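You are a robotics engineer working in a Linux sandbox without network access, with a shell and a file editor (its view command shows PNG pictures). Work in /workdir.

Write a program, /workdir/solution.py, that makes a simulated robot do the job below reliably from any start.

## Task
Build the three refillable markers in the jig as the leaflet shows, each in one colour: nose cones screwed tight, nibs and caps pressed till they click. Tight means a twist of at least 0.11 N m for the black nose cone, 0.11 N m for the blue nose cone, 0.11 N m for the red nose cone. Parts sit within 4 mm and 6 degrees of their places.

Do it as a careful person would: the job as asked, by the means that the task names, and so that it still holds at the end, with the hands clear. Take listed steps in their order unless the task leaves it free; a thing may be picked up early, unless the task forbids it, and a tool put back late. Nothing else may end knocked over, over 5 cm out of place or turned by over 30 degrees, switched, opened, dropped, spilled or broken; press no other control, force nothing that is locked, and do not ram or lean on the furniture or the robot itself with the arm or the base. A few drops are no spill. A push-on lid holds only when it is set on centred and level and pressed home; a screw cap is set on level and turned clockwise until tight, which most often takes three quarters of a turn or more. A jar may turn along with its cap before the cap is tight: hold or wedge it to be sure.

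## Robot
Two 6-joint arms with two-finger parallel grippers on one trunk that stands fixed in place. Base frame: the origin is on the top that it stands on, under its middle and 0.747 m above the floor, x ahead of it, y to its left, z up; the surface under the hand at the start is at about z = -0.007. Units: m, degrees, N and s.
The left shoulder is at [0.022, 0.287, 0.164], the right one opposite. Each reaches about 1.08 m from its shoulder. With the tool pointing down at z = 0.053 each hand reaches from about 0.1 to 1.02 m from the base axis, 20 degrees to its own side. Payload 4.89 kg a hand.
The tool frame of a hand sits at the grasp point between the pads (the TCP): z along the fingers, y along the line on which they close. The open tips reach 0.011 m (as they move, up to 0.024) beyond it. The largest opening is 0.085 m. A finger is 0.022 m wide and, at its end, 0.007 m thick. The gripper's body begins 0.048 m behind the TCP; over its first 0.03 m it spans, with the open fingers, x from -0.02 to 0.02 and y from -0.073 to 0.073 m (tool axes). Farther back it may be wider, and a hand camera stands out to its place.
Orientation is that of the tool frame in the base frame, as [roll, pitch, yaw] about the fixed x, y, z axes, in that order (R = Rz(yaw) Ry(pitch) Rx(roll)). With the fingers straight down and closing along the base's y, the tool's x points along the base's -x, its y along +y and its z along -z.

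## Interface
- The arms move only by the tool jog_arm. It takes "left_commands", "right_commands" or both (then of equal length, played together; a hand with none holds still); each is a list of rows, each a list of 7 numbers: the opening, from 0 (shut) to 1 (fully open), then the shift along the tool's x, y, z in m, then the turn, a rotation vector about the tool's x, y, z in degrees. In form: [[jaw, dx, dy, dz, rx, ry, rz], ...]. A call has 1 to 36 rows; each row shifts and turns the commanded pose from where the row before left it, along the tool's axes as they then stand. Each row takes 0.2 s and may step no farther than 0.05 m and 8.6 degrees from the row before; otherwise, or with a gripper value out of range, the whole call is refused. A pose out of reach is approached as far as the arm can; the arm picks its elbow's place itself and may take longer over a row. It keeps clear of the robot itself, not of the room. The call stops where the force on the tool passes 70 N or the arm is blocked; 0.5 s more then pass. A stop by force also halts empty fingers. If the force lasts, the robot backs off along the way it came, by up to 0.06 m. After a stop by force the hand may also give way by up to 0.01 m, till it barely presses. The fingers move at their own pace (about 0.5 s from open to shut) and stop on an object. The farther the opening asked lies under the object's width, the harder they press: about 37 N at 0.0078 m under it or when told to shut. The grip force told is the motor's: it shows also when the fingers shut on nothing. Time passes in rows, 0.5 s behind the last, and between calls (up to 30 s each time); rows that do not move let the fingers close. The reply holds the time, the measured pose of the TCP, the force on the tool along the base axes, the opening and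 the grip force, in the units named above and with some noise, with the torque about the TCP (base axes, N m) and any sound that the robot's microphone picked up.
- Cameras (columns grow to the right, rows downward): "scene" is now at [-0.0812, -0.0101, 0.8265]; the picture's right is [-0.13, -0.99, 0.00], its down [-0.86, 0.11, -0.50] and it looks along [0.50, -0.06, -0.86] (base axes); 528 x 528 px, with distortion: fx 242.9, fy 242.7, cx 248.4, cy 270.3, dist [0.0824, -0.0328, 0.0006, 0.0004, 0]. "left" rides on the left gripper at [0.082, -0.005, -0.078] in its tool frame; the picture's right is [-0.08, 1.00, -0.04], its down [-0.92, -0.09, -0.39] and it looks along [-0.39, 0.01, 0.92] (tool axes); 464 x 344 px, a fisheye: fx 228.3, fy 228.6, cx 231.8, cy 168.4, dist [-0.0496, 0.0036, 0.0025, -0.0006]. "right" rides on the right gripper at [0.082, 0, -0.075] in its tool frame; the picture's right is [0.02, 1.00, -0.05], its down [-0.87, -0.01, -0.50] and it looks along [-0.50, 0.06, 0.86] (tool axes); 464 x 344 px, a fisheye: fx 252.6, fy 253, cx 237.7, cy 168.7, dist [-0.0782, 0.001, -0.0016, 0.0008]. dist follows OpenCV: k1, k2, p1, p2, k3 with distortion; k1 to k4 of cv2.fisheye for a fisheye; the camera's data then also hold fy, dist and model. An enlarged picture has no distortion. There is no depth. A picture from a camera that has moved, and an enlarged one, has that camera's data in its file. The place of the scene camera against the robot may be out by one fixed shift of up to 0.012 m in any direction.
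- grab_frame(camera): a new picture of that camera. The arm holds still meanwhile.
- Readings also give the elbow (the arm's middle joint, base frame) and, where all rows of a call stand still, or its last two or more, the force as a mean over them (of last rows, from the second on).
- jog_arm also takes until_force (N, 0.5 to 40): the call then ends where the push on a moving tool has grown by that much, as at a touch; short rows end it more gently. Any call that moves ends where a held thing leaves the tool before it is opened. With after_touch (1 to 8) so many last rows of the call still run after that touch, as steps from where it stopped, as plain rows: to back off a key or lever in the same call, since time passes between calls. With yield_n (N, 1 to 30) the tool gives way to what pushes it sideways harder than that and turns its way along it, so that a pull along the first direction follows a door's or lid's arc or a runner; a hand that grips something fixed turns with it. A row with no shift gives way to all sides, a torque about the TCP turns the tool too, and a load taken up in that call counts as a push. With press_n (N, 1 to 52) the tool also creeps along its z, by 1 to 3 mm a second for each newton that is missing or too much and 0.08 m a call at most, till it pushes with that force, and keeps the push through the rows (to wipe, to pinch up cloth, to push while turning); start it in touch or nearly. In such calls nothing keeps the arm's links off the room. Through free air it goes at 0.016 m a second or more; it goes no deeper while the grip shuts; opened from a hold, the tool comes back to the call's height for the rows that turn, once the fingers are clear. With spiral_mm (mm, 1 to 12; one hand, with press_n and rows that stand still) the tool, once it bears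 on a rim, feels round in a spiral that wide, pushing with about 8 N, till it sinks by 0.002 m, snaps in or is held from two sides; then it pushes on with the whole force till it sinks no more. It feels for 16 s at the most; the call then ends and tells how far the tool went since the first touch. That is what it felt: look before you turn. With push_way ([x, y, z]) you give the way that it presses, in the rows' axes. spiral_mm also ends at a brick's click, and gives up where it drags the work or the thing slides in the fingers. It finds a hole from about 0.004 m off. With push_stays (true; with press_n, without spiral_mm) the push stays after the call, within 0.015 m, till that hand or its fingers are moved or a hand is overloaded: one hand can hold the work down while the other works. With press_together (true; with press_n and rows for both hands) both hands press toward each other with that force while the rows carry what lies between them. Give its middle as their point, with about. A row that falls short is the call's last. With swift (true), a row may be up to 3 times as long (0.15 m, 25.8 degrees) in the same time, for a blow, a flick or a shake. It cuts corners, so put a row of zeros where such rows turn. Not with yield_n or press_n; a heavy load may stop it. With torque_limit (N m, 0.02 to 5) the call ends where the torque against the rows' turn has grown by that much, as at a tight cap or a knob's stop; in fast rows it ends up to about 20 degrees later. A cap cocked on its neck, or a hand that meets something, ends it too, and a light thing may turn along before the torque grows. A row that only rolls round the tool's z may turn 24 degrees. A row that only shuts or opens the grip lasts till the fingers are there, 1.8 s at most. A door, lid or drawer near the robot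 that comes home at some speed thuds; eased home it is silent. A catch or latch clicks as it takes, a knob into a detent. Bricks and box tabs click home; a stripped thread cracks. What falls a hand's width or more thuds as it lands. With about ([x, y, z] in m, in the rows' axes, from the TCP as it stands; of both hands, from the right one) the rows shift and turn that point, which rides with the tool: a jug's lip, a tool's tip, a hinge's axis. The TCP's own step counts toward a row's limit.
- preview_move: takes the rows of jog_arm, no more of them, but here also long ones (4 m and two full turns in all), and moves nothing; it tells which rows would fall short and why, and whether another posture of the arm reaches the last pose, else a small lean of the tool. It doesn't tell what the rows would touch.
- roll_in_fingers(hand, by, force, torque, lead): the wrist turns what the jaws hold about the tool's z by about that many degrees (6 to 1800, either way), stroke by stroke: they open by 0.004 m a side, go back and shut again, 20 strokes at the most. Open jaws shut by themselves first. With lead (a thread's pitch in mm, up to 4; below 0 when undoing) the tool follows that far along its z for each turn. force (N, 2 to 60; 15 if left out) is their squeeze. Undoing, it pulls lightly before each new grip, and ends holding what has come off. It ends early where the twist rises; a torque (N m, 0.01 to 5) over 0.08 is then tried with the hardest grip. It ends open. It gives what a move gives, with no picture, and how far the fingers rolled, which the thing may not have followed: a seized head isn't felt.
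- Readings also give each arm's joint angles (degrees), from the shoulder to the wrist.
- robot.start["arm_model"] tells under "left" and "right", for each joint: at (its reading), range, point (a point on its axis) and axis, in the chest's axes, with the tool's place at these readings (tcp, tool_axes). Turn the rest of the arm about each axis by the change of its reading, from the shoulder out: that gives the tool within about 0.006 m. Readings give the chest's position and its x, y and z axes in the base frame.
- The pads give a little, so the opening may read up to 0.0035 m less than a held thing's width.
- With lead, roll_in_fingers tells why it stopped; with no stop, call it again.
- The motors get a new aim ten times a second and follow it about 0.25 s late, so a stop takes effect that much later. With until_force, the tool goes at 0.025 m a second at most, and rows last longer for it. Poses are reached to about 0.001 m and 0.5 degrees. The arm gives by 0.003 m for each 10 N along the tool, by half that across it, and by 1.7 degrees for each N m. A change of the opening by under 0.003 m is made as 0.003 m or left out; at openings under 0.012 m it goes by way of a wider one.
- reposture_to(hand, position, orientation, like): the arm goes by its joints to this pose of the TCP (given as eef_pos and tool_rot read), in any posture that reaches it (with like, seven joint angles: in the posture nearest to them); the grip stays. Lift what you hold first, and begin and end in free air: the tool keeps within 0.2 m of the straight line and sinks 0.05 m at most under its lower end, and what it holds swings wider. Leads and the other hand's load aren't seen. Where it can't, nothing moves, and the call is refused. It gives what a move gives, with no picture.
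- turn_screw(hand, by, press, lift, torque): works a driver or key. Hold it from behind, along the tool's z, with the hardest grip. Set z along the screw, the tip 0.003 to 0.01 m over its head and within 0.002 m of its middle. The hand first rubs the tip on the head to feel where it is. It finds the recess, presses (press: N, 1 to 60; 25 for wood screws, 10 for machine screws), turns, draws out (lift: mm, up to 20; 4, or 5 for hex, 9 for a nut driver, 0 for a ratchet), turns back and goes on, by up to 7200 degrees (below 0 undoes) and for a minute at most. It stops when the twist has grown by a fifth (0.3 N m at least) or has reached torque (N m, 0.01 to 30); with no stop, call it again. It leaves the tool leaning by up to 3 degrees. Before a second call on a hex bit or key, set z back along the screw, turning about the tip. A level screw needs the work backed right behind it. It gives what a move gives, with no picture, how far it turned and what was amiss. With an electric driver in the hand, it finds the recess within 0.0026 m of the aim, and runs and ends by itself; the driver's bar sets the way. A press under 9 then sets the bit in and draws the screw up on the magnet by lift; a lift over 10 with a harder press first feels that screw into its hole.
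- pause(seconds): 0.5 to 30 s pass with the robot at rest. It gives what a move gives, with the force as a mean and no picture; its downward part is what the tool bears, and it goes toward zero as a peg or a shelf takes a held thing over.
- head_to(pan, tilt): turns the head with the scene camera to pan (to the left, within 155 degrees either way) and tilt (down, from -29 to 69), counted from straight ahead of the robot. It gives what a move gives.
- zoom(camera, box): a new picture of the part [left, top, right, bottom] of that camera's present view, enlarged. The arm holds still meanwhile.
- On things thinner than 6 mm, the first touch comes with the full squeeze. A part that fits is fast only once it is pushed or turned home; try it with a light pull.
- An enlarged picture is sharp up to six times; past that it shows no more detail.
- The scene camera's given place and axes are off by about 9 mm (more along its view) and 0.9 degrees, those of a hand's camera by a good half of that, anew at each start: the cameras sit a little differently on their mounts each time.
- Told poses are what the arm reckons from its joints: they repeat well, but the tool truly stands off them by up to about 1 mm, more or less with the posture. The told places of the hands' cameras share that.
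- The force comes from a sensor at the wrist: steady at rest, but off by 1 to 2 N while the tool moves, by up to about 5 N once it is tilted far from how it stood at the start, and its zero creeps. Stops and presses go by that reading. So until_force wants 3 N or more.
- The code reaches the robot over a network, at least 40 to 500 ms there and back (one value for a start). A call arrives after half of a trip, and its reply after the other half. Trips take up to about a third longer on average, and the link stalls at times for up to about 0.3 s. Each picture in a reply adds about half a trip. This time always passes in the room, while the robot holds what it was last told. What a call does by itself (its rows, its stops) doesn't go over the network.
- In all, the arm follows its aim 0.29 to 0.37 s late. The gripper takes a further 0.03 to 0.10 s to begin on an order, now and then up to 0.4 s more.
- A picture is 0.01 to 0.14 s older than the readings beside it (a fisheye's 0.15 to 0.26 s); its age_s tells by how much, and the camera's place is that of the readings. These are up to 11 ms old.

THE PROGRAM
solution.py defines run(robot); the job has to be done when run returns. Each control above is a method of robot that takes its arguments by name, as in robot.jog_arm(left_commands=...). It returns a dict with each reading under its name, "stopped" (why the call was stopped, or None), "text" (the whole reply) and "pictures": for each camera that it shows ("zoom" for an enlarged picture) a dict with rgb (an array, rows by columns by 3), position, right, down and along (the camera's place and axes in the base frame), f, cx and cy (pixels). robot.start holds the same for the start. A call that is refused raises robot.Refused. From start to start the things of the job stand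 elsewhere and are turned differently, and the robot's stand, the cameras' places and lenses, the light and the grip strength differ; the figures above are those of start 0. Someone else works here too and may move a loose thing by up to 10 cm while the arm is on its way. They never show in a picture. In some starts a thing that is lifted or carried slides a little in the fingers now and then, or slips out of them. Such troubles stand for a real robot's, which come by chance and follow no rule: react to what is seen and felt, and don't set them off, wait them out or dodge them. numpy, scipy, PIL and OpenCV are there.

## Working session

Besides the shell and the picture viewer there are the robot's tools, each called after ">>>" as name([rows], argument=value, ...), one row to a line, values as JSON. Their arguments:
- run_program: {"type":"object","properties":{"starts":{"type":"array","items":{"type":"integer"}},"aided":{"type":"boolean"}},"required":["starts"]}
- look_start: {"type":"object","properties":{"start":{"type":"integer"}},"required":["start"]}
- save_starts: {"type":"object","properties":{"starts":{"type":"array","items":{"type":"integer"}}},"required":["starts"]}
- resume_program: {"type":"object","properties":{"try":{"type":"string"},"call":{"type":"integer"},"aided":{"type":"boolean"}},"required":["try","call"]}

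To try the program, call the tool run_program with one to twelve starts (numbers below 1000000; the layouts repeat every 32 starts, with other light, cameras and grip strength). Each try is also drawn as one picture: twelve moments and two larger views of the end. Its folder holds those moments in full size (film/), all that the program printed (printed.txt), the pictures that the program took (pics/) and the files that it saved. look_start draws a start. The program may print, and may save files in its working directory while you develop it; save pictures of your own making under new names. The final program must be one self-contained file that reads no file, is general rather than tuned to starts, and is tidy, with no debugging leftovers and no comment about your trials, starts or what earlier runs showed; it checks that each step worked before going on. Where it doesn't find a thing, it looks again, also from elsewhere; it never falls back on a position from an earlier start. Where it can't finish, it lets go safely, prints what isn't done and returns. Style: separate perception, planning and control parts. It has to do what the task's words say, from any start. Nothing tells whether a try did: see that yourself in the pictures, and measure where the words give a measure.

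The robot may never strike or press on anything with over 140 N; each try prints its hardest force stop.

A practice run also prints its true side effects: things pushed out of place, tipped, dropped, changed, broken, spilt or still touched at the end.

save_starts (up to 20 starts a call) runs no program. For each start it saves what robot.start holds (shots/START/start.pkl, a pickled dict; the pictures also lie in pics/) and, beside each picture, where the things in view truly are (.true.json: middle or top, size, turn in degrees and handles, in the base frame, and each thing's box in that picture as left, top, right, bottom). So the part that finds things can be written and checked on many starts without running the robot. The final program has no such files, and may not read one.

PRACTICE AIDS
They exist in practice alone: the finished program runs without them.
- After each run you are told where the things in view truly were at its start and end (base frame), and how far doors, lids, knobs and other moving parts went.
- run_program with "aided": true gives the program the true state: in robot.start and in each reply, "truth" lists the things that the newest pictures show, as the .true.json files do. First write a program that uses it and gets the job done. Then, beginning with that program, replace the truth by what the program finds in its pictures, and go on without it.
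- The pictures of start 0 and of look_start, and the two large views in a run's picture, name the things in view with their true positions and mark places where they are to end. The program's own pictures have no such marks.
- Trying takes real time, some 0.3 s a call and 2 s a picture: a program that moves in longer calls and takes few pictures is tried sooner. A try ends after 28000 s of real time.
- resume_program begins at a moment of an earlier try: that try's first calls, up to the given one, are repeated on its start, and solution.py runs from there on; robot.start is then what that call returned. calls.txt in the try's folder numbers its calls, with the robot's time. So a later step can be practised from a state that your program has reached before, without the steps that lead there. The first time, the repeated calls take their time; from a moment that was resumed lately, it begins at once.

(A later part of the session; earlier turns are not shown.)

```bash
cd /workdir && cat src/e1_scout.py
```

```text
# ======================================================================================
# The job
# ======================================================================================

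# Views of the jig that tell how a hand's camera sits: heading (inward), tilt and distance.
CALIBRATION_VIEWS = [(20, 0, 0.33), (-60, 15, 0.17), (-30, -20, 0.2), (60, 25, 0.17), (90, -20, 0.2),
                     (0, 30, 0.17), (140, 0, 0.2), (30, 0, 0.24)]
# Strips across the board (its y in millimetres) in which parts are looked for first, and the strips beside them.
STRIPS = {"right": (-130, -370), "left": (90, 290)}
OUTER_STRIPS = (-580, 520)


class Scout:
    """Takes the cameras to where they are needed, and keeps the bench up to date."""

    def __init__(self, cell):
        self.cell, self.bench = cell, cell.bench
        self.last_seen = {}  # where each lost part was, by name
        self.dead_ends = []  # guesses that a closer look did not bear out

    def arms_for(self, point):
        """Both arms, first the one that is nearer to the point or at work already."""
        return sorted(self.cell.arms.values(), key=lambda arm: norm(point - arm.model.base) + 0.3 * self.cell.parked(arm))

    def take_view(self, arms, points, views, hiders=(), prefer=None):
        """Takes a camera to the best of the views (cost, heading, tilt, distance) of the points; returns its arm.

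        `prefer` gives a further cost for each direction from the points to the camera.
        """
        middle, best = points.mean(0), (np.inf, None, None)
        for arm in arms:
            mount = arm.camera.mount
            tools = np.array([view_pose(mount, middle, *view[1:], 25 if view[3] < 0.3 else 15) for view in views])
            costs = np.array([view[0] for view in views], float) + 0.8 * (arm is not arms[0])
            if prefer is not None:
                costs += prefer(unit((tools @ mount)[:, :3, 3] - middle))
            cost, tool = plan_view(self.cell.space(arm), mount, arm.posture, tools, costs, points, list(hiders))
            best = min(best, (cost, arm, tool), key=lambda view: view[0])
            if best[0] < 1.5:
                break
        cost, arm, tool = best
        if arm is None:
            raise Trouble("no camera gets to see the place")
        self.cell.go(arm, tool, FULL_OPENING)
        return arm

    def look_closely(self, points, radius, hiders, prefer):
        views = [(4 * (distance - 0.17), heading, tilt, distance) for heading in range(0, 360, 20)
                 for tilt in (35, 20, 5, -15) for distance in (0.17, 0.22, 0.29)]
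        arm = self.take_view(self.arms_for(points.mean(0)), points, views, hiders + self.bench.cloths, prefer)
        return self.cell.picture(arm, points.mean(0), radius)

    def look_over(self, point, arms=None):
        """Two pictures from high above that show a strip of the table, from front to back."""
        views = [(3 * abs(np.cos(np.radians(heading))) + abs(tilt) / 30, heading, tilt, 0.45)
                 for heading in range(0, 360, 15) for tilt in (0, -15, 15, -30)]
        arm = self.take_view(arms or self.arms_for(point), point[None], views)
        return [self.cell.picture(arm, point + side * arm.tool[:3, 1], 0.17) for side in (-0.125, 0.125)]

    def set_jig(self, jig):
        self.bench.jig, self.bench.board = jig, Board(jig.frame, jig.scale)

    def find_jig(self):
        """Finds the jig roughly, with the head's camera or else a hand's, and the leaflet that stands behind it."""
        cell, still = self.cell, np.eye(4)
        cell.robot.head_to(pan=-8, tilt=60)
        head = Camera(cell.robot, "scene", cell.robot.grab_frame(camera="scene")["pictures"]["scene"], still)
        aims = np.array([(0.35, -0.03, 0.04), (0.35, -0.18, 0.04), (0.35, 0.12, 0.04), (0.5, -0.03, 0.04)])
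        pictures = itertools.chain((head.enlarge(still, aim, radius, []) for radius in (0.24, 0.17) for aim in aims),
                                   (picture for aim in aims for picture in self.look_over(aim)))
        dots = next(filter(None, (find_dots(picture, Jig.HEIGHT) for picture in pictures)), None)
        if dots is None:
            raise Trouble("the jig is nowhere to be seen")
        self.set_jig(Jig.under([dot.foot for dot in dots], [dot.colour for dot in dots]))
        board = self.bench.board
        self.bench.leaflet = [board.box("leaflet", (130, -110, 0), (400, 520, 300))]
        if self.bench.unseen:
            self.bench.unseen.append(board.box("unseen", (32, 168, 0), (66, 342, 115)))
        return [head.enlarge(still, aim, radius, cell.blockers()) for aim, radius in
                ((dots[1].foot, 0.17), (board.point(130, 220, 100), 0.33))]

    def calibrate_hand(self, arm, doubt):
        """Looks at the jig from several sides, which tells both how the camera sits and where the jig is."""
        camera, rough, sightings = arm.camera, self.bench.jig, []
        for heading, tilt, distance in CALIBRATION_VIEWS:
            views = [(abs(off) / 30 + 2 * (1 - share) + 20 * more, heading * (1 if arm.hand == "right" else -1) + off,
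                      tilt * share, distance + more) for off in range(-30, 31, 15) for share in (1, 0.5, 0) for more in (0, 0.04)]
            middle = self.bench.jig.dots[1].foot
            try:
                self.take_view([arm], middle[None], views)
            except Trouble:
                continue
            picture = self.cell.picture(arm, middle, 0.115)
            dots = find_dots(picture, middle[2])
            if dots:
                sightings.append(sighting(picture, dots, camera.fix))
                camera.fix, jig = calibrate(sightings, rough, doubt, camera.told_mount[:3, 3])
                self.set_jig(jig)
            if len(sightings) == 5:
                return
        if len(sightings) < 3:
            raise Trouble(f"the {arm.hand} hand's camera does not see the jig")

    def place_leaflet(self, of_jig, of_leaflet):
        dots = find_dots(of_jig, self.bench.jig.dots[1].foot[2])
        if dots:
            fix = calibrate([sighting(of_jig, dots, np.eye(4))], self.bench.jig, 1e-5, of_jig.place)[0]
            of_leaflet = of_leaflet.corrected(fix)
        frame = find_leaflet(of_leaflet, self.bench.board)
        if frame is not None:
            self.bench.leaflet = [replace(solid, skin=0.002 if dots else 0.015) for solid in leaflet_solids(frame)]

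    def jig_is_in_place(self):
        dots = self.bench.jig.dots
        points, hiders = np.vstack([dot.surface() for dot in dots]), self.bench.hiders(dots)
        picture = self.look_closely(points, 0.115, hiders, lambda ways: 3 * (1 - ways[:, 2]))
        fit = fit_outlines(dots, [picture], freedom((0.002, 0.002, 0), 0), 0.003, hiders)
        return fit.match > 0.5 and norm(fit.motion[:3, 3]) < 0.002

    def survey(self):
        """Finds the jig, the leaflet, the duster and as many of the loose parts as show from above."""
        bench, pictures, from_head = self.bench, [], None
        if bench.unseen or not self.jig_is_in_place():
            self.cell.clear_the_view()
            from_head = self.find_jig()
        for hand, doubt in (("right", 0.02), ("left", 0.001)):
            arm = self.cell.arms[hand]
            if from_head:
                self.calibrate_hand(arm, doubt)
                self.place_leaflet(*from_head)
            pictures += [picture for y in STRIPS[hand] for picture in self.look_over(bench.board.point(20, y, 0), [arm])]
        bench.cloths, bench.loose, bench.unseen = find_cloths(pictures, bench.board), {}, []
        for kinds in (("barrel", "cartridge"), ("cone", "cap", "nib")):
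            for colour in COLOURS:
                leads = self.leads(pictures, [kind for kind in kinds if kind not in bench.heights[colour]], colour)
                bench.loose.update({part.name: part for part in best_set(leads)})

    def leads(self, pictures, kinds, colour, doubted=()):
        """Where the pictures seem to show parts of these kinds: (score, part), best first.

        The places of known parts are left out, but for the doubted ones, which may have been mistaken.
        """
        board, hiders = self.bench.board, self.bench.hiders(doubted)
        ways = [way for kind in kinds for way in racked(kind, colour, board)]
        found = [assess(way, [picture], resting_freedom(way), hiders, 0.004)
                 for way in ways for picture in pictures if picture.shows(way.centre)]
        found = [(score + 0.3, part) for score, part in found if score > 0.3]
        kinds = [kind for kind in kinds if not any(part.kind == kind and score > 0.75 for score, part in found)]
        found += [lead for picture in pictures if kinds for lead in search(picture, kinds, colour, board, hiders)]
        taken = [part for part in self.bench.parts() if part not in doubted]
        return sorted((lead for lead in found if not any(overlap(lead[1], part) for part in taken)), key=lambda f: -f[0])

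    def inspect(self, part):
        """Looks at a loose part from two sides: (the part as it lies, the pictures), or None if it isn't there."""
        board, hiders, pictures = self.bench.board, self.bench.hiders([part]), []
        facing = lambda picture: abs(unit(picture.place - part.centre) @ part.axis)

        def prefer(ways):
            costs = 0.5 * (ways[:, 2] < 0.6) + sum(apart(ways, picture.place - part.centre) for picture in pictures)
            end_wanted = part.kind == "cap" and not any(facing(picture) > 0.45 for picture in pictures)
            return costs + end_wanted * 6 * np.clip(0.55 - np.abs(ways @ part.axis), 0, 1)

        for least in (0.25, 0.45 - 0.04 * self.cell.whim):
            points = part.surface()
            pictures.append(self.look_closely(points[points[:, 2] > part.centre[2] - 0.003], 0.025 + part.length / 2, hiders, prefer))
            score, part = locate(part, pictures, board, hiders)
            if score < least:
                return None
        twin = {"cone": "cap", "cap": "cone"}.get(part.kind)
        if twin and locate(replace(part, kind=twin), pictures, board, hiders)[0] > score + 0.05:
            return None
        return right_way_round(part, max(pictures, key=facing)) if part.kind == "cap" else part, pictures

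    def lose(self, name, place):
        self.bench.loose.pop(name, None)
        self.last_seen[name] = np.r_[place[:2], self.bench.board.frame[2, 3]]

    def find(self, kind, colour):
        """Finds a loose part, where it was or else wherever it has got to: (part, close pictures of it)."""
        bench, name = self.bench, f"{colour} {kind}"
        for guess in self.guesses(kind, colour):
            known = bench.loose
            bench.loose = {name: guess, **{part.name: part for part in known.values() if not overlap(part, guess)}}
            try:
                found = self.inspect(guess)
            except Trouble:
                found = None
            if found:
                bench.loose[name] = found[0]
                return found
            bench.loose = known
            self.dead_ends.append(guess)
        self.dead_ends = []
        raise Trouble(f"the {name} is nowhere to be seen")

    def guesses(self, kind, colour):
        bench, name = self.bench, f"{colour} {kind}"
        if name in bench.loose:
            known = bench.loose[name]
            self.lose(name, known.centre)
            yield known
        near = self.last_seen.get(name, bench.board.frame[:3, 3])
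        strips = [bench.board.point(20, y, 0) for y in (*STRIPS["right"], *STRIPS["left"], *OUTER_STRIPS)]
        strips.sort(key=lambda point: norm(point - near))
        for point in [near, *strips, *(point + off for off in ([-0.14, 0.1, 0], [0.12, -0.06, 0]) for point in strips)]:
            try:
                pictures = self.look_over(point)
            except Trouble:
                continue
            doubted = [part for part in bench.loose.values() if part.colour == colour]
            for score, guess in self.leads(pictures, [kind], colour, doubted):
                least = 0.65 if any(overlap(guess, part) for part in doubted) else 0.45
                if score > least and not any(end.name == name and overlap(end, guess) for end in self.dead_ends):
                    yield guess

    def confirm(self, arm, part, pictures):
        """A last look at a part from just above it; returns how it lies against what was thought."""
        board, hiders = self.bench.board, self.bench.hiders([part])
        picture = self.cell.picture(arm, part.centre, 0.015 + part.length / 2)
        free = freedom((0.0015, 0.0015, 0.0005), (0.5, 0.5, 2))
        motion = fit_outlines([part], pictures + [picture], free, 0.002, hiders).motion
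        if fit_outlines([part.moved(motion)], [picture], free / 10, 0.0005, hiders).match < 0.5 - 0.1 * self.cell.whim:
            raise Trouble(f"the {part.name} is no longer where it was")
        return motion

    def see_held(self, arm):
        """Notes how the part sits in the fingers now; returns how far it has slid."""
        part = arm.held.moved(arm.tool)
        picture = self.cell.picture(arm, part.centre, 0.012 + part.length / 2)
        score, seen = fit_held(part, picture, arm.tool, self.bench.hiders())
        turned = part.kind == "nib" and fit_held(flipped(part), picture, arm.tool, self.bench.hiders())[0] > score + 0.06
        if not arm.squeezes or score < 0.3 or turned:
            raise Trouble(f"the {part.name} does not sit well in the fingers")
        arm.held = seen.moved(np.linalg.inv(arm.tool))
        return max(norm(seen.foot - part.foot), norm(seen.top - part.top))

    def landmarks(self, colour):
        """What the next part of a marker is lined up with, and points on it that a camera should see."""
        marker = self.bench.marker(colour)
        if not marker:
            return self.bench.jig.dots, np.vstack([dot.surface() for dot in self.bench.jig.dots if dot.colour == colour]) + UP * 0.001
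        points = marker[-1].surface()
        return marker, points[points[:, 2] > marker[-1].top[2] - 0.03]

    def see_target(self, arm, colour):
        """Looks past the held part at the place where it is to go; returns how far to the side of the plan that is."""
        parts, points = self.landmarks(colour)
        picture = self.cell.picture(arm, points.mean(0), 0.045)
        hiders = self.bench.hiders(parts) + arm.held.moved(arm.tool).solids()
        across_view = freedom((0.0008, 0.0008, 0), 0, axes_about(unit(picture.place - points.mean(0))))
        fit = fit_outlines(parts, [picture], across_view, 0.002, hiders)
        return fit.motion[:3, 3] * [1, 1, 0] * (fit.match > 0.45)

    def see_marker(self, colour):
        """Looks at a marker from two sides, and notes how it leans; tells whether its last part is on it."""
        bench, (parts, points), pictures = self.bench, self.landmarks(colour), []
        hiders, middle = bench.hiders(parts), points.mean(0)
        prefer = lambda ways: 3 * np.abs(ways[:, 2] - 0.55) + sum(apart(ways, p.place - middle) for p in pictures)
        for _ in range(2):
            pictures.append(self.look_closely(points, 0.055, hiders, prefer))
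        *below, last = parts
        fit = fit_outlines([last], pictures, freedom(0.0012, 0), 0.003, hiders + solids_of(below))
        if fit.match > 0.6 and below:
            bench.axes[colour] = unit(last.moved(fit.motion).top - bench.jig.floor(colour))
        return fit.match > 0.36
```

```bash
cd /workdir && cat src/c1_routes.py src/c2_plans.py
```

```text
# ======================================================================================
# Planning
# ======================================================================================

POSTURE_METRIC = np.array([1, 1, 1, 0.004, 0.004, 0.002])  # metres that the hand sweeps for each unit
TRAVEL_GAP = 0.015
RANDOM = np.random.default_rng(1)


@dataclass
class Space:
    """The room that one arm has, with its fingers at one opening, maybe holding a part (tool frame)."""
    arm: ArmModel
    solids: list
    opening: float
    held: Part = None
    whim: float = 0.0  # how much chance has a say in plans, so that what has failed is not just repeated

    def finger_gap(self, tools):
        return self._gap(tools, hand_balls(round(self.opening * 1000))[0])

    def held_gap(self, tools):
        points = self.held.surface()
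        return self._gap(tools, np.column_stack([points, np.zeros(len(points))]))

    def body_gap(self, postures):
        """The room to spare for the arm and the hand's body; below 0 also if a joint is at its limit."""
        tools, ends, slack = self.arm.solve(postures)
        gap = np.where(slack < 0, -1.0, 1.0)
        fine = slack >= 0
        if fine.any():
            tools, ends = tools[fine], ends[fine]
            body = hand_balls(round(self.opening * 1000))[1]
            hand = np.vstack([body[-11:], [(0, 0, 0, 0.03 + self.opening / 2), (0, 0, -0.06, 0.07)]])
            wrist, wrist_radii = self.arm.link_balls(ends, (5, 6, 7))
            gap[fine] = np.minimum.reduce([
                self._gap(tools, body) - 0.002,
                gap_to(self.solids, wrist, wrist_radii) - 0.008,
                gap_to(self.solids, *self.arm.link_balls(ends, (1,))) - 0.004,
                gap_to(self.solids, *self.arm.link_balls(ends, (2, 3, 4))) - 0.008,
                self.arm.self_gap(ends, self._placed(tools, hand), hand[:, 3], (0, 1, 2, 3, 4)) - 0.01,
                self.arm.self_gap(ends, wrist, wrist_radii, (0, 1, 2)) - 0.005])
        return gap

    def gap(self, postures):
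        gap = self.body_gap(postures)
        if (gap >= 0).any():
            tools = self.arm.solve(postures)[0]
            gap = np.minimum(gap, self.finger_gap(tools))
            if self.held is not None:
                gap = np.minimum(gap, self.held_gap(tools))
        return gap

    def gap_at(self, tools):
        return self.gap(self.arm.posture(tools))

    @staticmethod
    def _placed(tools, balls):
        return balls[:, :3] @ tools[:, :3, :3].transpose(0, 2, 1) + tools[:, None, :3, 3]

    def _gap(self, tools, balls):
        return gap_to(self.solids, self._placed(np.reshape(tools, (-1, 4, 4)), balls), balls[:, 3])


def posture_distance(a, b):
    return norm((a - b) * POSTURE_METRIC)


def find_route(space, start, goal):
    """Postures that lead from one tool pose to another without touching anything, or None."""
    start, goal = space.arm.posture([start, goal])
    end_gaps = space.gap([start, goal])
    if end_gaps[1] < -0.001:
        return None

    def free(a, b, wanted=TRAVEL_GAP):
        path = np.linspace(a, b, int(posture_distance(a, b) / 0.012) + 2)
        needed = np.full(len(path), wanted)
        for end, gap in zip((start, goal), end_gaps):
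            away = posture_distance(path, end)
            eased = min(gap, gap / 2) - 0.001 + 0.1 * away if gap > -0.5 else np.where(away < 0.08, -2, wanted)
            needed = np.minimum(needed, eased)
        return all((space.gap(path[i::4]) >= needed[i::4]).all() for i in (1, 3, 2, 0) if i < len(path))

    def raised(posture, height):
        return np.r_[posture[:2], max(posture[2], height), posture[3:]]

    for height in (0, 0.12, 0.17, 0.22, 0.28, 0.36):
        route = [start, raised(start, height), raised(goal, height), goal]
        if all(free(route[i], route[i + 1]) for i in (1, 0, 2)):
            return route
    for wanted in (TRAVEL_GAP, TRAVEL_GAP / 3):
        route = grow_trees(start, goal, lambda a, b: free(a, b, wanted))
        if route:
            return route
    return None


def grow_trees(start, goal, free):
    """Two random trees of postures grow toward each other; the route found is then cut short."""
    low = np.minimum(start, goal) - [0.12, 0.15, 0.02, 30, 30, 40]
    high = np.maximum(start, goal) + [0.15, 0.15, 0.2, 30, 30, 40]
    trees = [[[start]], [[goal]]]
    for attempt in range(300):
        tree, other = trees[attempt % 2], trees[1 - attempt % 2]
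        aim = RANDOM.uniform(low, high)
        branch = min(tree, key=lambda b: posture_distance(b[-1], aim))
        share = min(1, RANDOM.uniform(0.03, 0.25) / posture_distance(branch[-1], aim))
        new = branch[-1] + share * (aim - branch[-1])
        if not free(branch[-1], new):
            continue
        tree.append(branch + [new])
        twig = min(other, key=lambda b: posture_distance(b[-1], new))
        if free(new, twig[-1]):
            route = (tree[-1] + twig[::-1])[::-1 if attempt % 2 else 1]
            short = [0]
            while short[-1] < len(route) - 1:
                at = short[-1]
                short.append(next(i for i in range(len(route) - 1, at, -1) if i == at + 1 or free(route[at], route[i])))
            return [route[i] for i in short]
    return None


def ease(space, tools, start, rise, gap):
    """The cost of each pose for the arm and the hand's body: little room, a joint near its limit, a long way."""
    postures = space.arm.posture(tools)
    gaps, slack = space.body_gap(postures), space.arm.solve(postures)[2]
    fine = gaps > gap
    if rise and fine.any():
        gaps[fine] = np.minimum(gaps[fine], space.gap(postures[fine] + np.r_[UP * rise, 0, 0, 0]) + gap)
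    costs = np.clip(1 - gaps / 0.015, 0, 1) + np.clip(1 - slack / 15, 0, 1) + 0.6 * posture_distance(postures, start)
    return np.where(gaps > gap, costs + space.whim * RANDOM.random(len(costs)), np.inf)


def view_pose(mount, point, heading, tilt, distance, off=25):
    """The tool pose from which the hand's camera sees a point, `off` degrees from the fingers' way toward them."""
    axes = tool_axes(heading, tilt)
    return pose(point - axes @ (mount[:3, 3] + turn(Y, -off) @ UP * distance), axes)


def apart(ways, taken):
    """The cost of looking from directions that are close to one already taken."""
    return np.clip(50 - angle_between(ways, taken), 0, None) / 15


def plan_view(space, mount, start, tools, costs, points, hiders, gap=0.012):
    """Of the given tool poses, the best one to see the points from: (cost, tool)."""
    cameras = tools @ mount
    off_view = angle_between(cameras[:, :3, 2], points.mean(0) - cameras[:, :3, 3]) > 30
    costs = costs + 8 * off_view + posture_distance(space.arm.posture(tools), start) + space.whim * RANDOM.random(len(tools))
    costs[space.gap_at(tools) < gap] = np.inf
    best = (np.inf, None)
    for i in np.argsort(costs):
        if costs[i] >= best[0]:
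            break
        eye = cameras[i, :3, 3]
        own = space.arm.link_solids(tools[i]) + [s for s in hand_solids(tools[i], space.opening) if s.name != "camera"]
        own += [] if space.held is None else space.held.moved(tools[i]).solids()
        hidden = np.any([solid.blocks(eye, points) for solid in hiders + own], 0).mean()
        best = min(best, (costs[i] + 8 * hidden, tools[i]), key=lambda view: view[0])
    return best


HOVER = 0.035
GRIP_DEPTH = 0.006  # how far the finger tips go past the point on the axis at which a part is held


@dataclass(frozen=True, eq=False)
class Grasp:
    tool: np.ndarray
    width: float  # of the part between the pads
    opening: float
    cost: float
    lay_at: np.ndarray = None  # where the tool lays the part down, if it is only to be moved


def grasps_at(part, point, along, across, width, cost):
    """Grasps round a point, wide and narrow, with the finger tips just clear of what the part rests on."""
    axes = np.column_stack([np.cross(across, along), across, along])
    ground = min(part.foot[2], part.top[2]) - part.radius * norm(part.axis[:2])
    for margin in (0.006, 0.0035, 0.002):
        corner = PAD_HALF_WIDTH * abs(axes[2, 0]) + (width / 2 + margin + 0.0075) * abs(across[2])
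        depth = min(GRIP_DEPTH, (point[2] - ground - 0.0008 - corner) / max(-along[2], 0.1))
        if depth > 0.0005:
            yield Grasp(pose(point + along * (depth - tip_reach(width)), axes), width, width + 2 * margin, cost)


def side_grasps(part, holds, slants):
    """Grasps across a part. With a small slant the hand comes from its top end."""
    if abs(part.axis[2]) > 0.8:
        sides = [(0, side) for side in turn(part.axis, np.arange(0, 360, 20)) @ axes_about(part.axis)[:, 0]]
        slants = (0, 25) if part.axis[2] > 0 else (130, 120)
    else:
        sides = [(abs(lean) / 8, turn(part.axis, lean) @ axes_about(part.axis)[:, 1]) for lean in (0, 12, -12)]
    for (i, hold), (j, slant), (cost, side), way in itertools.product(enumerate(holds), enumerate(slants), sides, (1, -1)):
        across = np.cross(part.axis, side)
        camera_below = way < 0 < slant
        yield from grasps_at(part, part.at(hold * part.scale / 1000), -turn(across, slant) @ part.axis, way * across,
                             2 * part.radius, cost + 2 * i / len(holds) + 0.3 * j + 0.6 * camera_below)


def any_grasps(part):
    """Grasps that will do to move a part elsewhere: anywhere across it, or by its ends."""
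    length = PROFILES[part.kind][-1][0]
    holds = sorted(np.arange(3, {"cone": 26, "nib": 26, "barrel": 89}.get(part.kind, length), 4.0),
                   key=lambda hold: abs(hold - 0.45 * length))
    grasps = list(side_grasps(part, holds, (90, 78, 102, 65, 115)))
    if length < 50 and abs(part.axis[2]) < 0.35:
        beside, above, _ = axes_about(part.axis).T
        for off, lean, way in itertools.product((0, 0.004, -0.004, 0.007, -0.007), (0, 12, -12, 25, -25), (1, -1)):
            grasps += grasps_at(part, part.centre + beside * off, -turn(part.axis, lean) @ above, way * part.axis,
                                part.length, 1 + abs(off) / 0.007 + abs(lean) / 30)
    return grasps


def ranked(space, grasps, start):
    """The grasps that there is room for, best first."""
    found = []
    for opening in {grasp.opening for grasp in grasps}:
        some = [grasp for grasp in grasps if grasp.opening == opening]
        tools, room = np.array([grasp.tool for grasp in some]), replace(space, opening=opening)
        things = replace(room, solids=[solid for solid in space.solids if solid.name not in ("table", "board")])
        gaps = np.min([things.finger_gap([shifted(tool, UP * rise) for tool in tools]) for rise in (0, HOVER / 2)], 0)
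        costs = ease(room, tools, start, HOVER, 0.001)
        costs[(gaps < 0.0007) | (room.finger_gap(tools) < -0.0005)] = np.inf
        for grasp, cost, gap in zip(some, costs, gaps):
            play = min(gap, (grasp.opening - grasp.width) / 2, 0.005)
            found += [replace(grasp, cost=grasp.cost + cost + 4 * (1 - play / 0.005) ** 2)] * bool(cost < np.inf)
    return sorted(found, key=lambda grasp: grasp.cost)


def setting_poses(held, target):
    """The tool poses that bring a held part to the target, one for each turn about its axis."""
    turns = turn(target.axis, np.arange(0, 360, 10)) @ turn_onto(held.axis, target.axis)
    return np.array([pose(target.foot - axes @ held.foot, axes) for axes in turns])


def plan_setting(space, bench, held, start):
    """How to hold a part as it goes into its marker: (cost, the tool pose with the part at the entry)."""
    step = STEPS[held.kind]
    entry, caught, seat = (setting_poses(held, bench.in_marker(held.kind, held.colour, height))
                           for height in (step.entry, step.caught - 2, step.seat))
    space = replace(space, opening=2 * held.radius + 0.01, held=None)
    costs = np.where(space.finger_gap(caught) > 0.001, 0, np.inf)
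    deepest = caught if held.kind == "cartridge" else seat
    costs += ease(space, deepest, start, entry[0, 2, 3] - deepest[0, 2, 3] + 0.025, 0.003)
    return costs.min(), entry[costs.argmin()]


def plan_building(space, bench, part, start):
    """The best grasp with which the arm can put a loose part into its marker, or None."""
    step, best, tried = STEPS[part.kind], None, set()
    for grasp in ranked(space, list(side_grasps(part, step.holds, step.slants)), start):
        held = part.moved(np.linalg.inv(grasp.tool))
        manner = tuple(np.rint(np.r_[held.foot / 0.002, held.axis / 0.05]))
        if best is not None and grasp.cost > best.cost or held.axis[2] > 0.1 or manner in tried:
            continue
        tried.add(manner)
        cost = grasp.cost + plan_setting(space, bench, held, space.arm.posture(grasp.tool))[0]
        if cost < (np.inf if best is None else best.cost):
            best = replace(grasp, cost=cost)
    return best


def laying_pose(held, target):
    """The tool pose that lays a held part down as the target lies, with the hand above it."""
    def axes(axis, above):
        across = unit(np.cross(axis, above))
        return np.column_stack([axis, across, np.cross(axis, across)])

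    turned = axes(target.axis, UP) @ axes(held.axis, -UP).T
    return pose(target.foot - turned @ held.foot, turned)


def free_places(bench, part):
    """Places to lay a part down, best first: empty cradles, then open ground. Each comes as the ways to lie there."""
    others = solids_of(other for other in bench.loose.values() if other.name != part.name)
    if part.kind == "barrel":
        yield [way for way in racked(part.kind, part.colour, bench.board) if gap_to(others, way.surface()) > 0.01]
    spots = np.array([bench.board.point(x, y, 0) for x in range(-140, 101, 20) for y in range(-340, 341, 20)])
    room = gap_to(bench.hiders([part]) + bench.cloths, spots[:, None] + UP * 0.01, part.length / 2, 0.04)
    costs = norm(spots - part.centre) + 0.5 * norm(spots - bench.jig.frame[:3, 3]) - 15 * room
    costs[room < 0.012] = np.inf
    for _ in range(6):
        if costs.min() < np.inf:
            spot = spots[costs.argmin()]
            costs[norm(spots - spot) < 0.07] = np.inf
            yield [part.placed(spot + UP * part.radius, direction(heading)) for heading in range(0, 360, 30)]


def plan_moving(space, bench, part, start, judge):
    """The best way to lay a part down in a better place, or None. `judge` gives the cost of going on from there."""
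    grasps, best = ranked(space, any_grasps(part), start), None
    for grasp in grasps[::max(1, len(grasps) // 4)]:
        held, room = part.moved(np.linalg.inv(grasp.tool)), replace(space, opening=grasp.opening)
        for targets in filter(None, free_places(bench, part)):
            tools = np.array([laying_pose(held, target) for target in targets])
            costs = grasp.cost + ease(room, tools, space.arm.posture(grasp.tool), HOVER, 0.004)
            costs[room.finger_gap(tools) < -0.0005] = np.inf
            for i in np.argsort(costs):
                least = np.inf if best is None else best.cost
                cost = costs[i] + judge(targets[i]) if costs[i] < least else np.inf
                if cost < least:
                    best = replace(grasp, cost=cost, lay_at=tools[i])
            if best is not None and best.cost < grasp.cost + 3.5:
                break
        if best is not None:
            break
    return best


def brought_to(tool, held, target):
    """The pose nearest to `tool` with which the held part is where the target is."""
    axes = turn_onto(held.moved(tool).axis, target.axis) @ tool[:3, :3]
    return pose(target.foot - axes @ held.foot, axes)


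def waiting_poses(entry):
    """Poses beside and above a marker's entry from which the camera may see past the held part, with their costs."""
    side = unit(entry[:3, 1] * [1, 1, 0])
    shifts = np.array([np.cross(UP, side) * ahead + side * aside + UP * up for ahead in (0, 0.035, -0.035, 0.065, -0.065)
                       for aside in (0, 0.04, -0.04) for up in (0.015, 0.035)])
    return np.array([shifted(entry, shift) for shift in shifts]), 8 * norm(shifts)


def free_depth(space, tool, most):
    """How far the fingers can go straight down from a pose without touching anything."""
    depths = np.arange(0, most, 0.001)
    touching = space.finger_gap([shifted(tool, -UP * depth) for depth in depths]) < 0.0005
    return depths[max(touching.argmax() - 1, 0)] if touching.any() else most
```

```bash
cd /workdir && cat src/d_control.py src/b3_search.py
```

```text
# ======================================================================================
# Control
# ======================================================================================

ROWS_PER_CALL = 36
STILL = (0, 0, 0, 0, 0, 0)
GIVE = 0.00033  # metres that the arm gives for each newton


class Camera:
    """A camera with its place on its carrier (`mount`) and the correction found for that (`fix`)."""

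    def __init__(self, robot, name, data, carrier):
        self.robot, self.name, self.data = robot, name, data
        self.told_mount = np.linalg.inv(carrier) @ frame_of(data)
        self.fix = np.eye(4)

    @property
    def mount(self):
        return self.fix @ self.told_mount

    def enlarge(self, carrier, point, radius, blockers):
        """A picture of what lies within a radius of a point."""
        p = apply(np.linalg.inv(carrier @ self.mount), point)
        off = np.arctan2(norm(p[:2]), p[2])
        off = off if self.data["model"] == "fisheye" else np.tan(min(off, 1.3))
        middle = np.array([self.data["cx"], self.data["cy"]]) + self.data["f"] * off * unit(p[:2])
        size = np.array(self.data["rgb"].shape[1::-1])
        half = np.clip(self.data["f"] * np.arctan(radius / norm(p)), size[0] / 12, size[1] / 2 - 1)
        middle = np.clip(middle, half, size - half)
        corners = [int(v) for v in np.r_[middle - half, middle + half]]
        data = self.robot.zoom(camera=self.name, box=corners)["pictures"]["zoom"]
        rgb = cv2.GaussianBlur(data["rgb"].astype(np.float32), (0, 0), 0.7)
        picture = Picture(rgb, frame_of(data), data["f"], np.array([data["cx"], data["cy"]]), point, carrier, blockers)
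        return picture.corrected(self.fix)


class Arm:
    """Moves one arm and its fingers. `readings` is shared with the other arm and kept up to date."""

    def __init__(self, robot, hand, readings):
        self.robot, self.hand, self.readings = robot, hand, readings
        self.model = ArmModel(readings["arm_model"][hand], np.array(readings["chest position"]))
        self.camera = Camera(robot, hand, readings["pictures"][hand], self.tool)
        self.opening = min(self.width, FULL_OPENING)  # as asked of the fingers
        self.held = None  # the part in the fingers, in the tool frame
        self.clicks = 0  # heard while this arm moved

    @property
    def tool(self):
        axes = Rotation.from_euler("xyz", self.readings[f"{self.hand}_tool_rot"], degrees=True).as_matrix()
        return pose(self.readings[f"{self.hand}_eef_pos"], axes)

    @property
    def width(self):
        return self.readings[f"{self.hand}_gripper_width"]

    @property
    def force(self):
        return np.array(self.readings[f"{self.hand}_ft_force"])

    @property
    def posture(self):
        return self.model.posture(self.tool)[0]

    @property
    def squeezes(self):
        """Whether there is something between the fingers that stops them."""
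        return self.width > self.opening + 0.001 and self.readings[f"{self.hand}_finger_force"] > 5

    def solids(self, tool=None):
        tool = self.tool if tool is None else tool
        return self.model.link_solids(tool) + hand_solids(tool, min(self.width, FULL_OPENING))

    def jog(self, steps, **options):
        """Plays steps (shift and turn along the tool's axes); tells why they ended early, as the options ask."""
        rows = [[float(v) for v in (self.opening / FULL_OPENING, *step)] for step in steps]
        for first in range(0, len(rows), ROWS_PER_CALL):
            reply = self.robot.jog_arm(**{f"{self.hand}_commands": rows[first:first + ROWS_PER_CALL]}, **options)
            self.readings.update(reply)
            self.clicks += any(sound in str(reply.get("heard")) for sound in ("snap", "click"))
            stopped = reply["stopped"]
            if stopped and (not options or "left the tool" in stopped or "its limit" in stopped):
                raise Trouble(stopped)
            if stopped:
                return stopped
        return ""

    def follow(self, tools, share=1):
        moves = [np.linalg.inv(a) @ b for a, b in zip([self.tool, *tools], tools)]
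        self.jog([share * np.r_[m[:3, 3], Rotation.from_matrix(m[:3, :3]).as_rotvec(degrees=True)] for m in moves])

    def travel(self, route):
        """Follows a route of postures as fast as the rows allow, easing into its end."""
        postures = [route[0]]
        for a, b in zip(route, route[1:]):
            fine = self.model.solve(np.linspace(a, b, 41))[0]
            turned = Rotation.from_matrix(fine[:-1, :3, :3].transpose(0, 2, 1) @ fine[1:, :3, :3]).magnitude()
            count = int(np.ceil(max(norm((b - a)[:3]) / 0.035, 40 * np.degrees(turned.max()) / 7.5) - 1e-6))
            postures += list(np.linspace(a, b, count + 1)[1:]) + [b] * (count > 0)
        last = postures[max(len(postures) - 3, 0)]
        postures = postures[1:-2] + [last + share * (route[-1] - last) for share in (0.75, 1, 1, 1)]
        self.follow(list(self.model.solve(np.array(postures))[0]))

    def settle(self, tool):
        """Goes to a pose close by, and takes out the error with which it is reached; small steps overshoot."""
        for _ in range(3):
            shift, degrees = distance_between(self.tool, tool)
            if shift > 0.0006 or degrees > 0.6:
                self.follow([tool, tool], 1 if shift > 0.0018 or degrees > 1.5 else 0.6)

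    def rise(self, height, step=0.01, **options):
        count = int(np.clip(np.ceil(abs(height) / step), 1, ROWS_PER_CALL))
        return self.jog([(*self.tool[2, :3] * height / count, 0, 0, 0)] * count, **options)

    def lower(self, depth, force, step=0.002):
        """Goes straight down; tells whether it met that force on the way."""
        return depth > 0 and bool(self.rise(-depth, step, until_force=force))

    def bear_down(self, force, rows, **options):
        return self.jog([STILL] * rows, press_n=force, push_way=[-float(v) for v in self.tool[2, :3]], **options)

    def unload(self, free_force):
        """Rises just so far that the tool no longer presses; `free_force` is what it read in free air."""
        for _ in range(4):
            push = self.force[2] - free_force[2]
            if push > 2.5:
                self.jog([(*self.tool[2, :3] * push * GIVE, 0, 0, 0), STILL])

    def set_fingers(self, opening):
        self.opening = float(np.clip(opening, 0, FULL_OPENING))
        self.jog([STILL, STILL])


class Cell:
    """Both arms at the bench. One works at a time; the other waits at its side."""
    PARKS = {"left": pose((0.24, 0.78, 0.4), tool_axes(50)), "right": pose((0.36, -0.47, 0.5), tool_axes(-20))}

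    def __init__(self, robot):
        readings = dict(robot.start)
        self.robot = robot
        self.arms = {hand: Arm(robot, hand, readings) for hand in HANDS}
        self.bench = Bench([arm.model for arm in self.arms.values()])
        self.whim = 0.0

    def parked(self, arm):
        return distance_between(arm.tool, self.PARKS[arm.hand])[0] < 0.02

    def space(self, arm, without=(), other_parked=True):
        other = self.arms[OTHER[arm.hand]]
        solids = [replace(solid, skin=solid.skin + (0.02 if solid.name == "arm" else 0.04))
                  for solid in other.solids(self.PARKS[other.hand] if other_parked else None)]
        return Space(arm.model, self.bench.solids(without) + solids, min(arm.width, FULL_OPENING), arm.held, self.whim)

    def _move(self, arm, tool, opening):
        space = self.space(arm, other_parked=False)
        route = find_route(replace(space, opening=max(space.opening, opening)), arm.tool, tool)
        if route is None and opening < space.opening and arm.held is None:
            arm.set_fingers(opening)
            space = self.space(arm, other_parked=False)
        if route is not None:
            arm.opening = opening
        route = route or find_route(space, arm.tool, tool)
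        if route is None:
            raise Trouble(f"no free way for the {arm.hand} arm")
        arm.travel(route)
        shift, degrees = distance_between(arm.tool, tool)
        if shift > 0.015 or degrees > 5:
            raise Trouble(f"the {arm.hand} hand did not get to its place")
        if arm.opening != opening:
            arm.set_fingers(opening)

    def park(self, arm):
        if not self.parked(arm):
            self._move(arm, self.PARKS[arm.hand], FULL_OPENING)

    def go(self, arm, tool, opening=None):
        """Takes the tool to a pose, clear of everything known; empty fingers go to the opening on the way."""
        self.park(self.arms[OTHER[arm.hand]])
        self._move(arm, tool, arm.opening if opening is None else opening)

    def clear_the_view(self):
        for arm in self.arms.values():
            arm.rise(max(0.4 - arm.tool[2, 3], 0), 0.03)
        for arm in self.arms.values():
            self.park(arm)

    def blockers(self):
        return [solid for arm in self.arms.values() for solid in arm.solids() if solid.name != "camera"]

    def picture(self, arm, point, radius):
        return arm.camera.enlarge(arm.tool, point, radius, self.blockers())


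def find_leaflet(picture, board):
    """The frame of the leaflet, which stands behind the board, from its printed grid; None if it doesn't show."""
    green = np.log(picture.rgb[..., 1] + 8)
    lines = np.clip(cv2.morphologyEx(green, cv2.MORPH_BLACKHAT, disc(5)) / 0.05 - 0.3, 0, 1)
    lines = cv2.GaussianBlur(lines, (0, 0), 1.0) - cv2.GaussianBlur(lines, (0, 0), 4.0)
    pixels = np.moveaxis(np.mgrid[:len(green), :len(green.T)][::-1], 0, -1)[::4, ::4]
    clear = picture.shows(picture.place + picture.ray(pixels) * norm(board.frame[:3, 3] - picture.place))
    clear = cv2.resize(clear.astype(np.float32), green.shape[::-1])
    clues = replace(picture, rgb=np.dstack([lines * clear, clear, clear]))
    grid = [(0, y, z) for y in np.arange(-2, 3) * 0.101 for z in np.linspace(0.012, 0.266, 16)]
    grid += [(0, y, z) for y in np.linspace(-0.195, 0.195, 24) for z in (0.007, 0.139, 0.271)]
    grid = apply(LEAFLET_FACE, grid)
    best = (0.0, board.frame @ pose((0.255, 0.2, board.table - board.frame[2, 3]), np.eye(3)))
    for span, step, turns in (((0.06, 0.13), 0.002, np.arange(-7, 8.0)), ((0.003, 0.003), 0.0005, (-0.5, 0, 0.5))):
        shifts = np.mgrid[-span[0]:span[0]:step, -span[1]:span[1]:step, 0:1].reshape(3, -1).T @ board.frame[:3, :3].T
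        for frame in [best[1] @ pose((0, 0, 0), turn(UP, degrees)) for degrees in turns]:
            found, seen, _ = clues.sample(picture.project(apply(frame, grid) + shifts[:, None])).mean(1).T
            scores = found / np.maximum(seen, 0.6)
            best = max(best, (scores.max(), shifted(frame, shifts[scores.argmax()])), key=lambda b: b[0])
    return best[1] if best[0] > 0.16 else None


def find_cloths(pictures, board):
    """Yellow cloth on the table, as a few discs that cover it."""
    step = 0.004
    ground = apply(board.frame, np.moveaxis(np.mgrid[-0.35:0.38:step, -0.72:0.5:step, 0:1], 0, -1)[:, :, 0])
    votes = np.zeros(ground.shape[:2])
    for picture in pictures:
        votes += picture.shows(ground, board.racks()) * np.sign(tint(picture.sample(picture.project(ground)), "yellow") - 0.6)
    cloth = cv2.morphologyEx((votes > 0).astype(np.uint8), cv2.MORPH_CLOSE, disc(5))
    depth, solids = ndimage.distance_transform_edt(cloth) * step, []
    while depth.max() > 0.012 and len(solids) < 10:
        middle, radius = ground[np.unravel_index(depth.argmax(), depth.shape)], depth.max()
        solids.append(cylinder("cloth", middle - UP * 0.01, middle + UP * min(0.055, 0.008 + radius), radius))
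        depth[norm(ground - middle) + depth < radius + 0.02] = 0
    return solids


def attitudes(kind, colour, scale, place):
    """The ways in which a loose part may rest on the ground at a place."""
    part = Part(kind, colour, scale, place, UP)
    rests = [(part.radius, direction(heading)) for heading in range(0, 180 if kind == "cartridge" else 360, 12)]
    if kind in ("cone", "cap"):
        rests += [(part.length / 2, UP), (part.length / 2, -UP)]
    return [part.placed(place + UP * height, axis) for height, axis in rests]


def resting_freedom(part, shift=0.003):
    """A resting part may slide and turn, but hardly sink or tip."""
    if abs(part.axis[2]) > 0.9:
        return freedom((shift, shift, 0.0004), (1, 1, 0))
    return freedom((shift, shift, 0.0004), (0, 0.3, 10), turn(UP, heading_of(part.axis)))


def flipped(part):
    return part.placed(part.centre, -part.axis)


def slide_onto(part, clues, pixels, middle):
    """Slides a part over the ground to the pixel at which its outline meets the most edges: (score, part)."""
    anchor = part.at(part.length / (4 if part.kind == "barrel" else 2))
    part = replace(part, foot=part.foot + clues.on_level(middle, anchor[2]) - anchor)
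    points, normals, coloured = outline(part, clues)
    rim = clues.project(points[coloured]) - middle
    scores = (np.sum(clues.sample(pixels[:, None] + rim)[..., :2] * normals[coloured], -1).mean(1)
              + 0.5 * clues.sample(pixels[:, None] + 0.7 * rim)[..., 2].mean(1))
    start, end = clues.on_level([middle, pixels[scores.argmax()]], anchor[2])
    return scores.max(), replace(part, foot=part.foot + end - start)


def search(picture, kinds, colour, board, solids, within=None):
    """All places where the picture seems to show a loose part of these kinds: (score, part), best first."""
    level = board.frame[2, 3] + 0.008
    size = picture.pixel_size(picture.focus)
    mask = cv2.morphologyEx(colour_masks(picture)[colour], cv2.MORPH_CLOSE, disc(0.007 / size))
    fall = -np.stack(np.gradient(cv2.GaussianBlur(tint(picture.rgb, colour), (0, 0), 0.0007 / size))[::-1], -1)
    fall /= (norm(fall) + 80 * size)[..., None]
    clues = replace(picture, rgb=np.dstack([fall, mask]).astype(np.float32))
    every, found = max(1, int(0.0013 / size)), []
    for kind in kinds:
        window, share = {"nib": (0.006, 0.85), "cartridge": (0.01, 0.7)}.get(kind, (0.022, 0.5))
        labels, count = ndimage.label(ndimage.uniform_filter(mask.astype(float), int(window / size) | 1) > share)
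        for label in range(1, count + 1):
            pixels = np.argwhere(labels[::every, ::every] == label)[:, ::-1] * every
            places = picture.on_level(pixels, level)
            pixels = pixels[picture.shows(places, solids) & (within is None or within.distance(places) < 0)]
            if not len(pixels):
                continue
            pixels, middle = pixels[::1 + len(pixels) // 900], np.median(pixels, 0)
            for ground in board.levels_near(picture.on_level(middle, level)):
                shapes = attitudes(kind, colour, board.scale, np.r_[picture.on_level(middle, level)[:2], ground])
                guesses = sorted((slide_onto(part, clues, pixels, middle) for part in shapes), key=lambda g: -g[0])
                guesses = [part for score, part in guesses[:3] if score > 0.65]
                found += [assess(part, [picture], resting_freedom(part), solids, 0.0015)
                          for part in guesses + [flipped(part) for part in guesses[:1]]]
    return sorted(found, key=lambda f: -f[0])


def overlap(a, b):
    cores = [part.at(np.linspace(0.2, 0.8, 7) * part.length) for part in (a, b)]
    return norm(cores[0][:, None] - cores[1]).min() < 0.7 * (a.radius + b.radius)


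def best_set(found, least=0.45):
    """Of scored guesses, one part of each kind at most, such that none overlap and the sum is the highest."""
    choices = {}
    for score, part in sorted(found, key=lambda f: -f[0]):
        rivals = choices.setdefault(part.kind, [])
        if score > least and len(rivals) < 4 and not any(overlap(part, other) for _, other in rivals):
            rivals.append((score * (0.5 if part.kind == "nib" else 1), part))
    sets = ([c for c in chosen if c] for chosen in itertools.product(*(c + [None] for c in choices.values())))
    apart = (s for s in sets if not any(overlap(a[1], b[1]) for a, b in itertools.combinations(s, 2)))
    return [part for _, part in max(apart, key=lambda s: sum(score for score, _ in s))]


def racked(kind, colour, board):
    """The ways in which a barrel may lie in the cradles, or a cartridge stand in the rack."""
    part = Part(kind, colour, board.scale, UP, UP)
    if kind == "cartridge":
        return [replace(part, foot=board.point(board.RACK_X, y, board.RACK_FLOOR)) for y in board.SLOTS]
    return [part.placed(board.point(board.CRADLE_X, y, board.CRADLE_Z), way * board.frame[:3, 0])
            for y in board.SLOTS for way in (1, -1) if kind == "barrel"]


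def filled(part, picture, solids):
    """The share of the part's coloured face that has its colour in the picture."""
    points, _, coloured = outline(part, picture)
    face = np.linspace(points[coloured].mean(0), points[coloured], 7)[2:-1].reshape(-1, 3)
    face = face[picture.shows(face + unit(picture.place - part.centre) * 0.002, solids)]
    columns, rows = np.rint(picture.project(face)).astype(int).T
    return colour_masks(picture)[part.colour][rows, columns].sum() / max(len(face), 40)


def assess(part, pictures, free, solids, reach=0.002):
    """Fits a guess to the pictures: (score, part)."""
    fit = fit_outlines([part], pictures, free, reach, solids)
    part = part.moved(fit.motion)
    colour = np.mean([filled(part, picture, solids) for picture in pictures])
    return fit.match * min(1, 0.45 + fit.count / (85 * len(pictures)), 0.3 + colour), part


def locate(part, pictures, board, solids):
    """Where close pictures show a loose part that is expected about here: (score, part)."""
    near = cylinder("", part.centre - UP, part.centre + UP, 0.015 + part.length / 2)
    guesses = [part, flipped(part)]
    for picture in pictures:
        guesses += [guess for _, guess in search(picture, [part.kind], part.colour, board, solids, near)[:2]]
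    score, best = max((assess(guess, pictures, resting_freedom(guess), solids, 0.003) for guess in guesses),
                      key=lambda found: found[0])
    propped = [assess(guess, pictures, freedom(0.004, 10), solids, 0.004) for guess in (best, flipped(best))]
    score, best = max([(score, best)] + [(score - 0.12, guess) for score, guess in propped], key=lambda found: found[0])
    return score, flipped(best) if best.kind == "cartridge" and best.axis[2] < 0 else best


def right_way_round(cap, picture):
    """The cap with its foot at the open end; the bore looks much darker than the rim around it."""
    top_shows = cap.axis @ (picture.place - cap.centre) > 0
    around = turn(cap.axis, np.arange(0, 360, 10)) @ axes_about(cap.axis)[:, 0] * cap.radius
    rings = (cap.top if top_shows else cap.foot) + np.multiply.outer([0.2, 0.4, 0.6, 0.87], around)
    light = np.log(picture.sample(picture.project(rings)).min(-1) + 4)
    hollow = np.median(light[3]) - np.percentile(light[:3], 30) > 0.38
    return flipped(cap) if hollow == top_shows else cap


def fit_held(part, picture, tool, solids):
    """How a part sits between the fingers, along which it may have slid: (match, part)."""
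    firm, slid = (fit_outlines([part], [picture], freedom((shift, 0.0003, shift), (0.3, tip, 0.3), tool[:3, :3]), reach, solids)
                  for shift, tip, reach in ((0.0003, 0.3, 0.001), (0.004, 6, 0.005)))
    fit = slid if slid.match > firm.match + 0.08 else firm
    return fit.match, part.moved(fit.motion)
```

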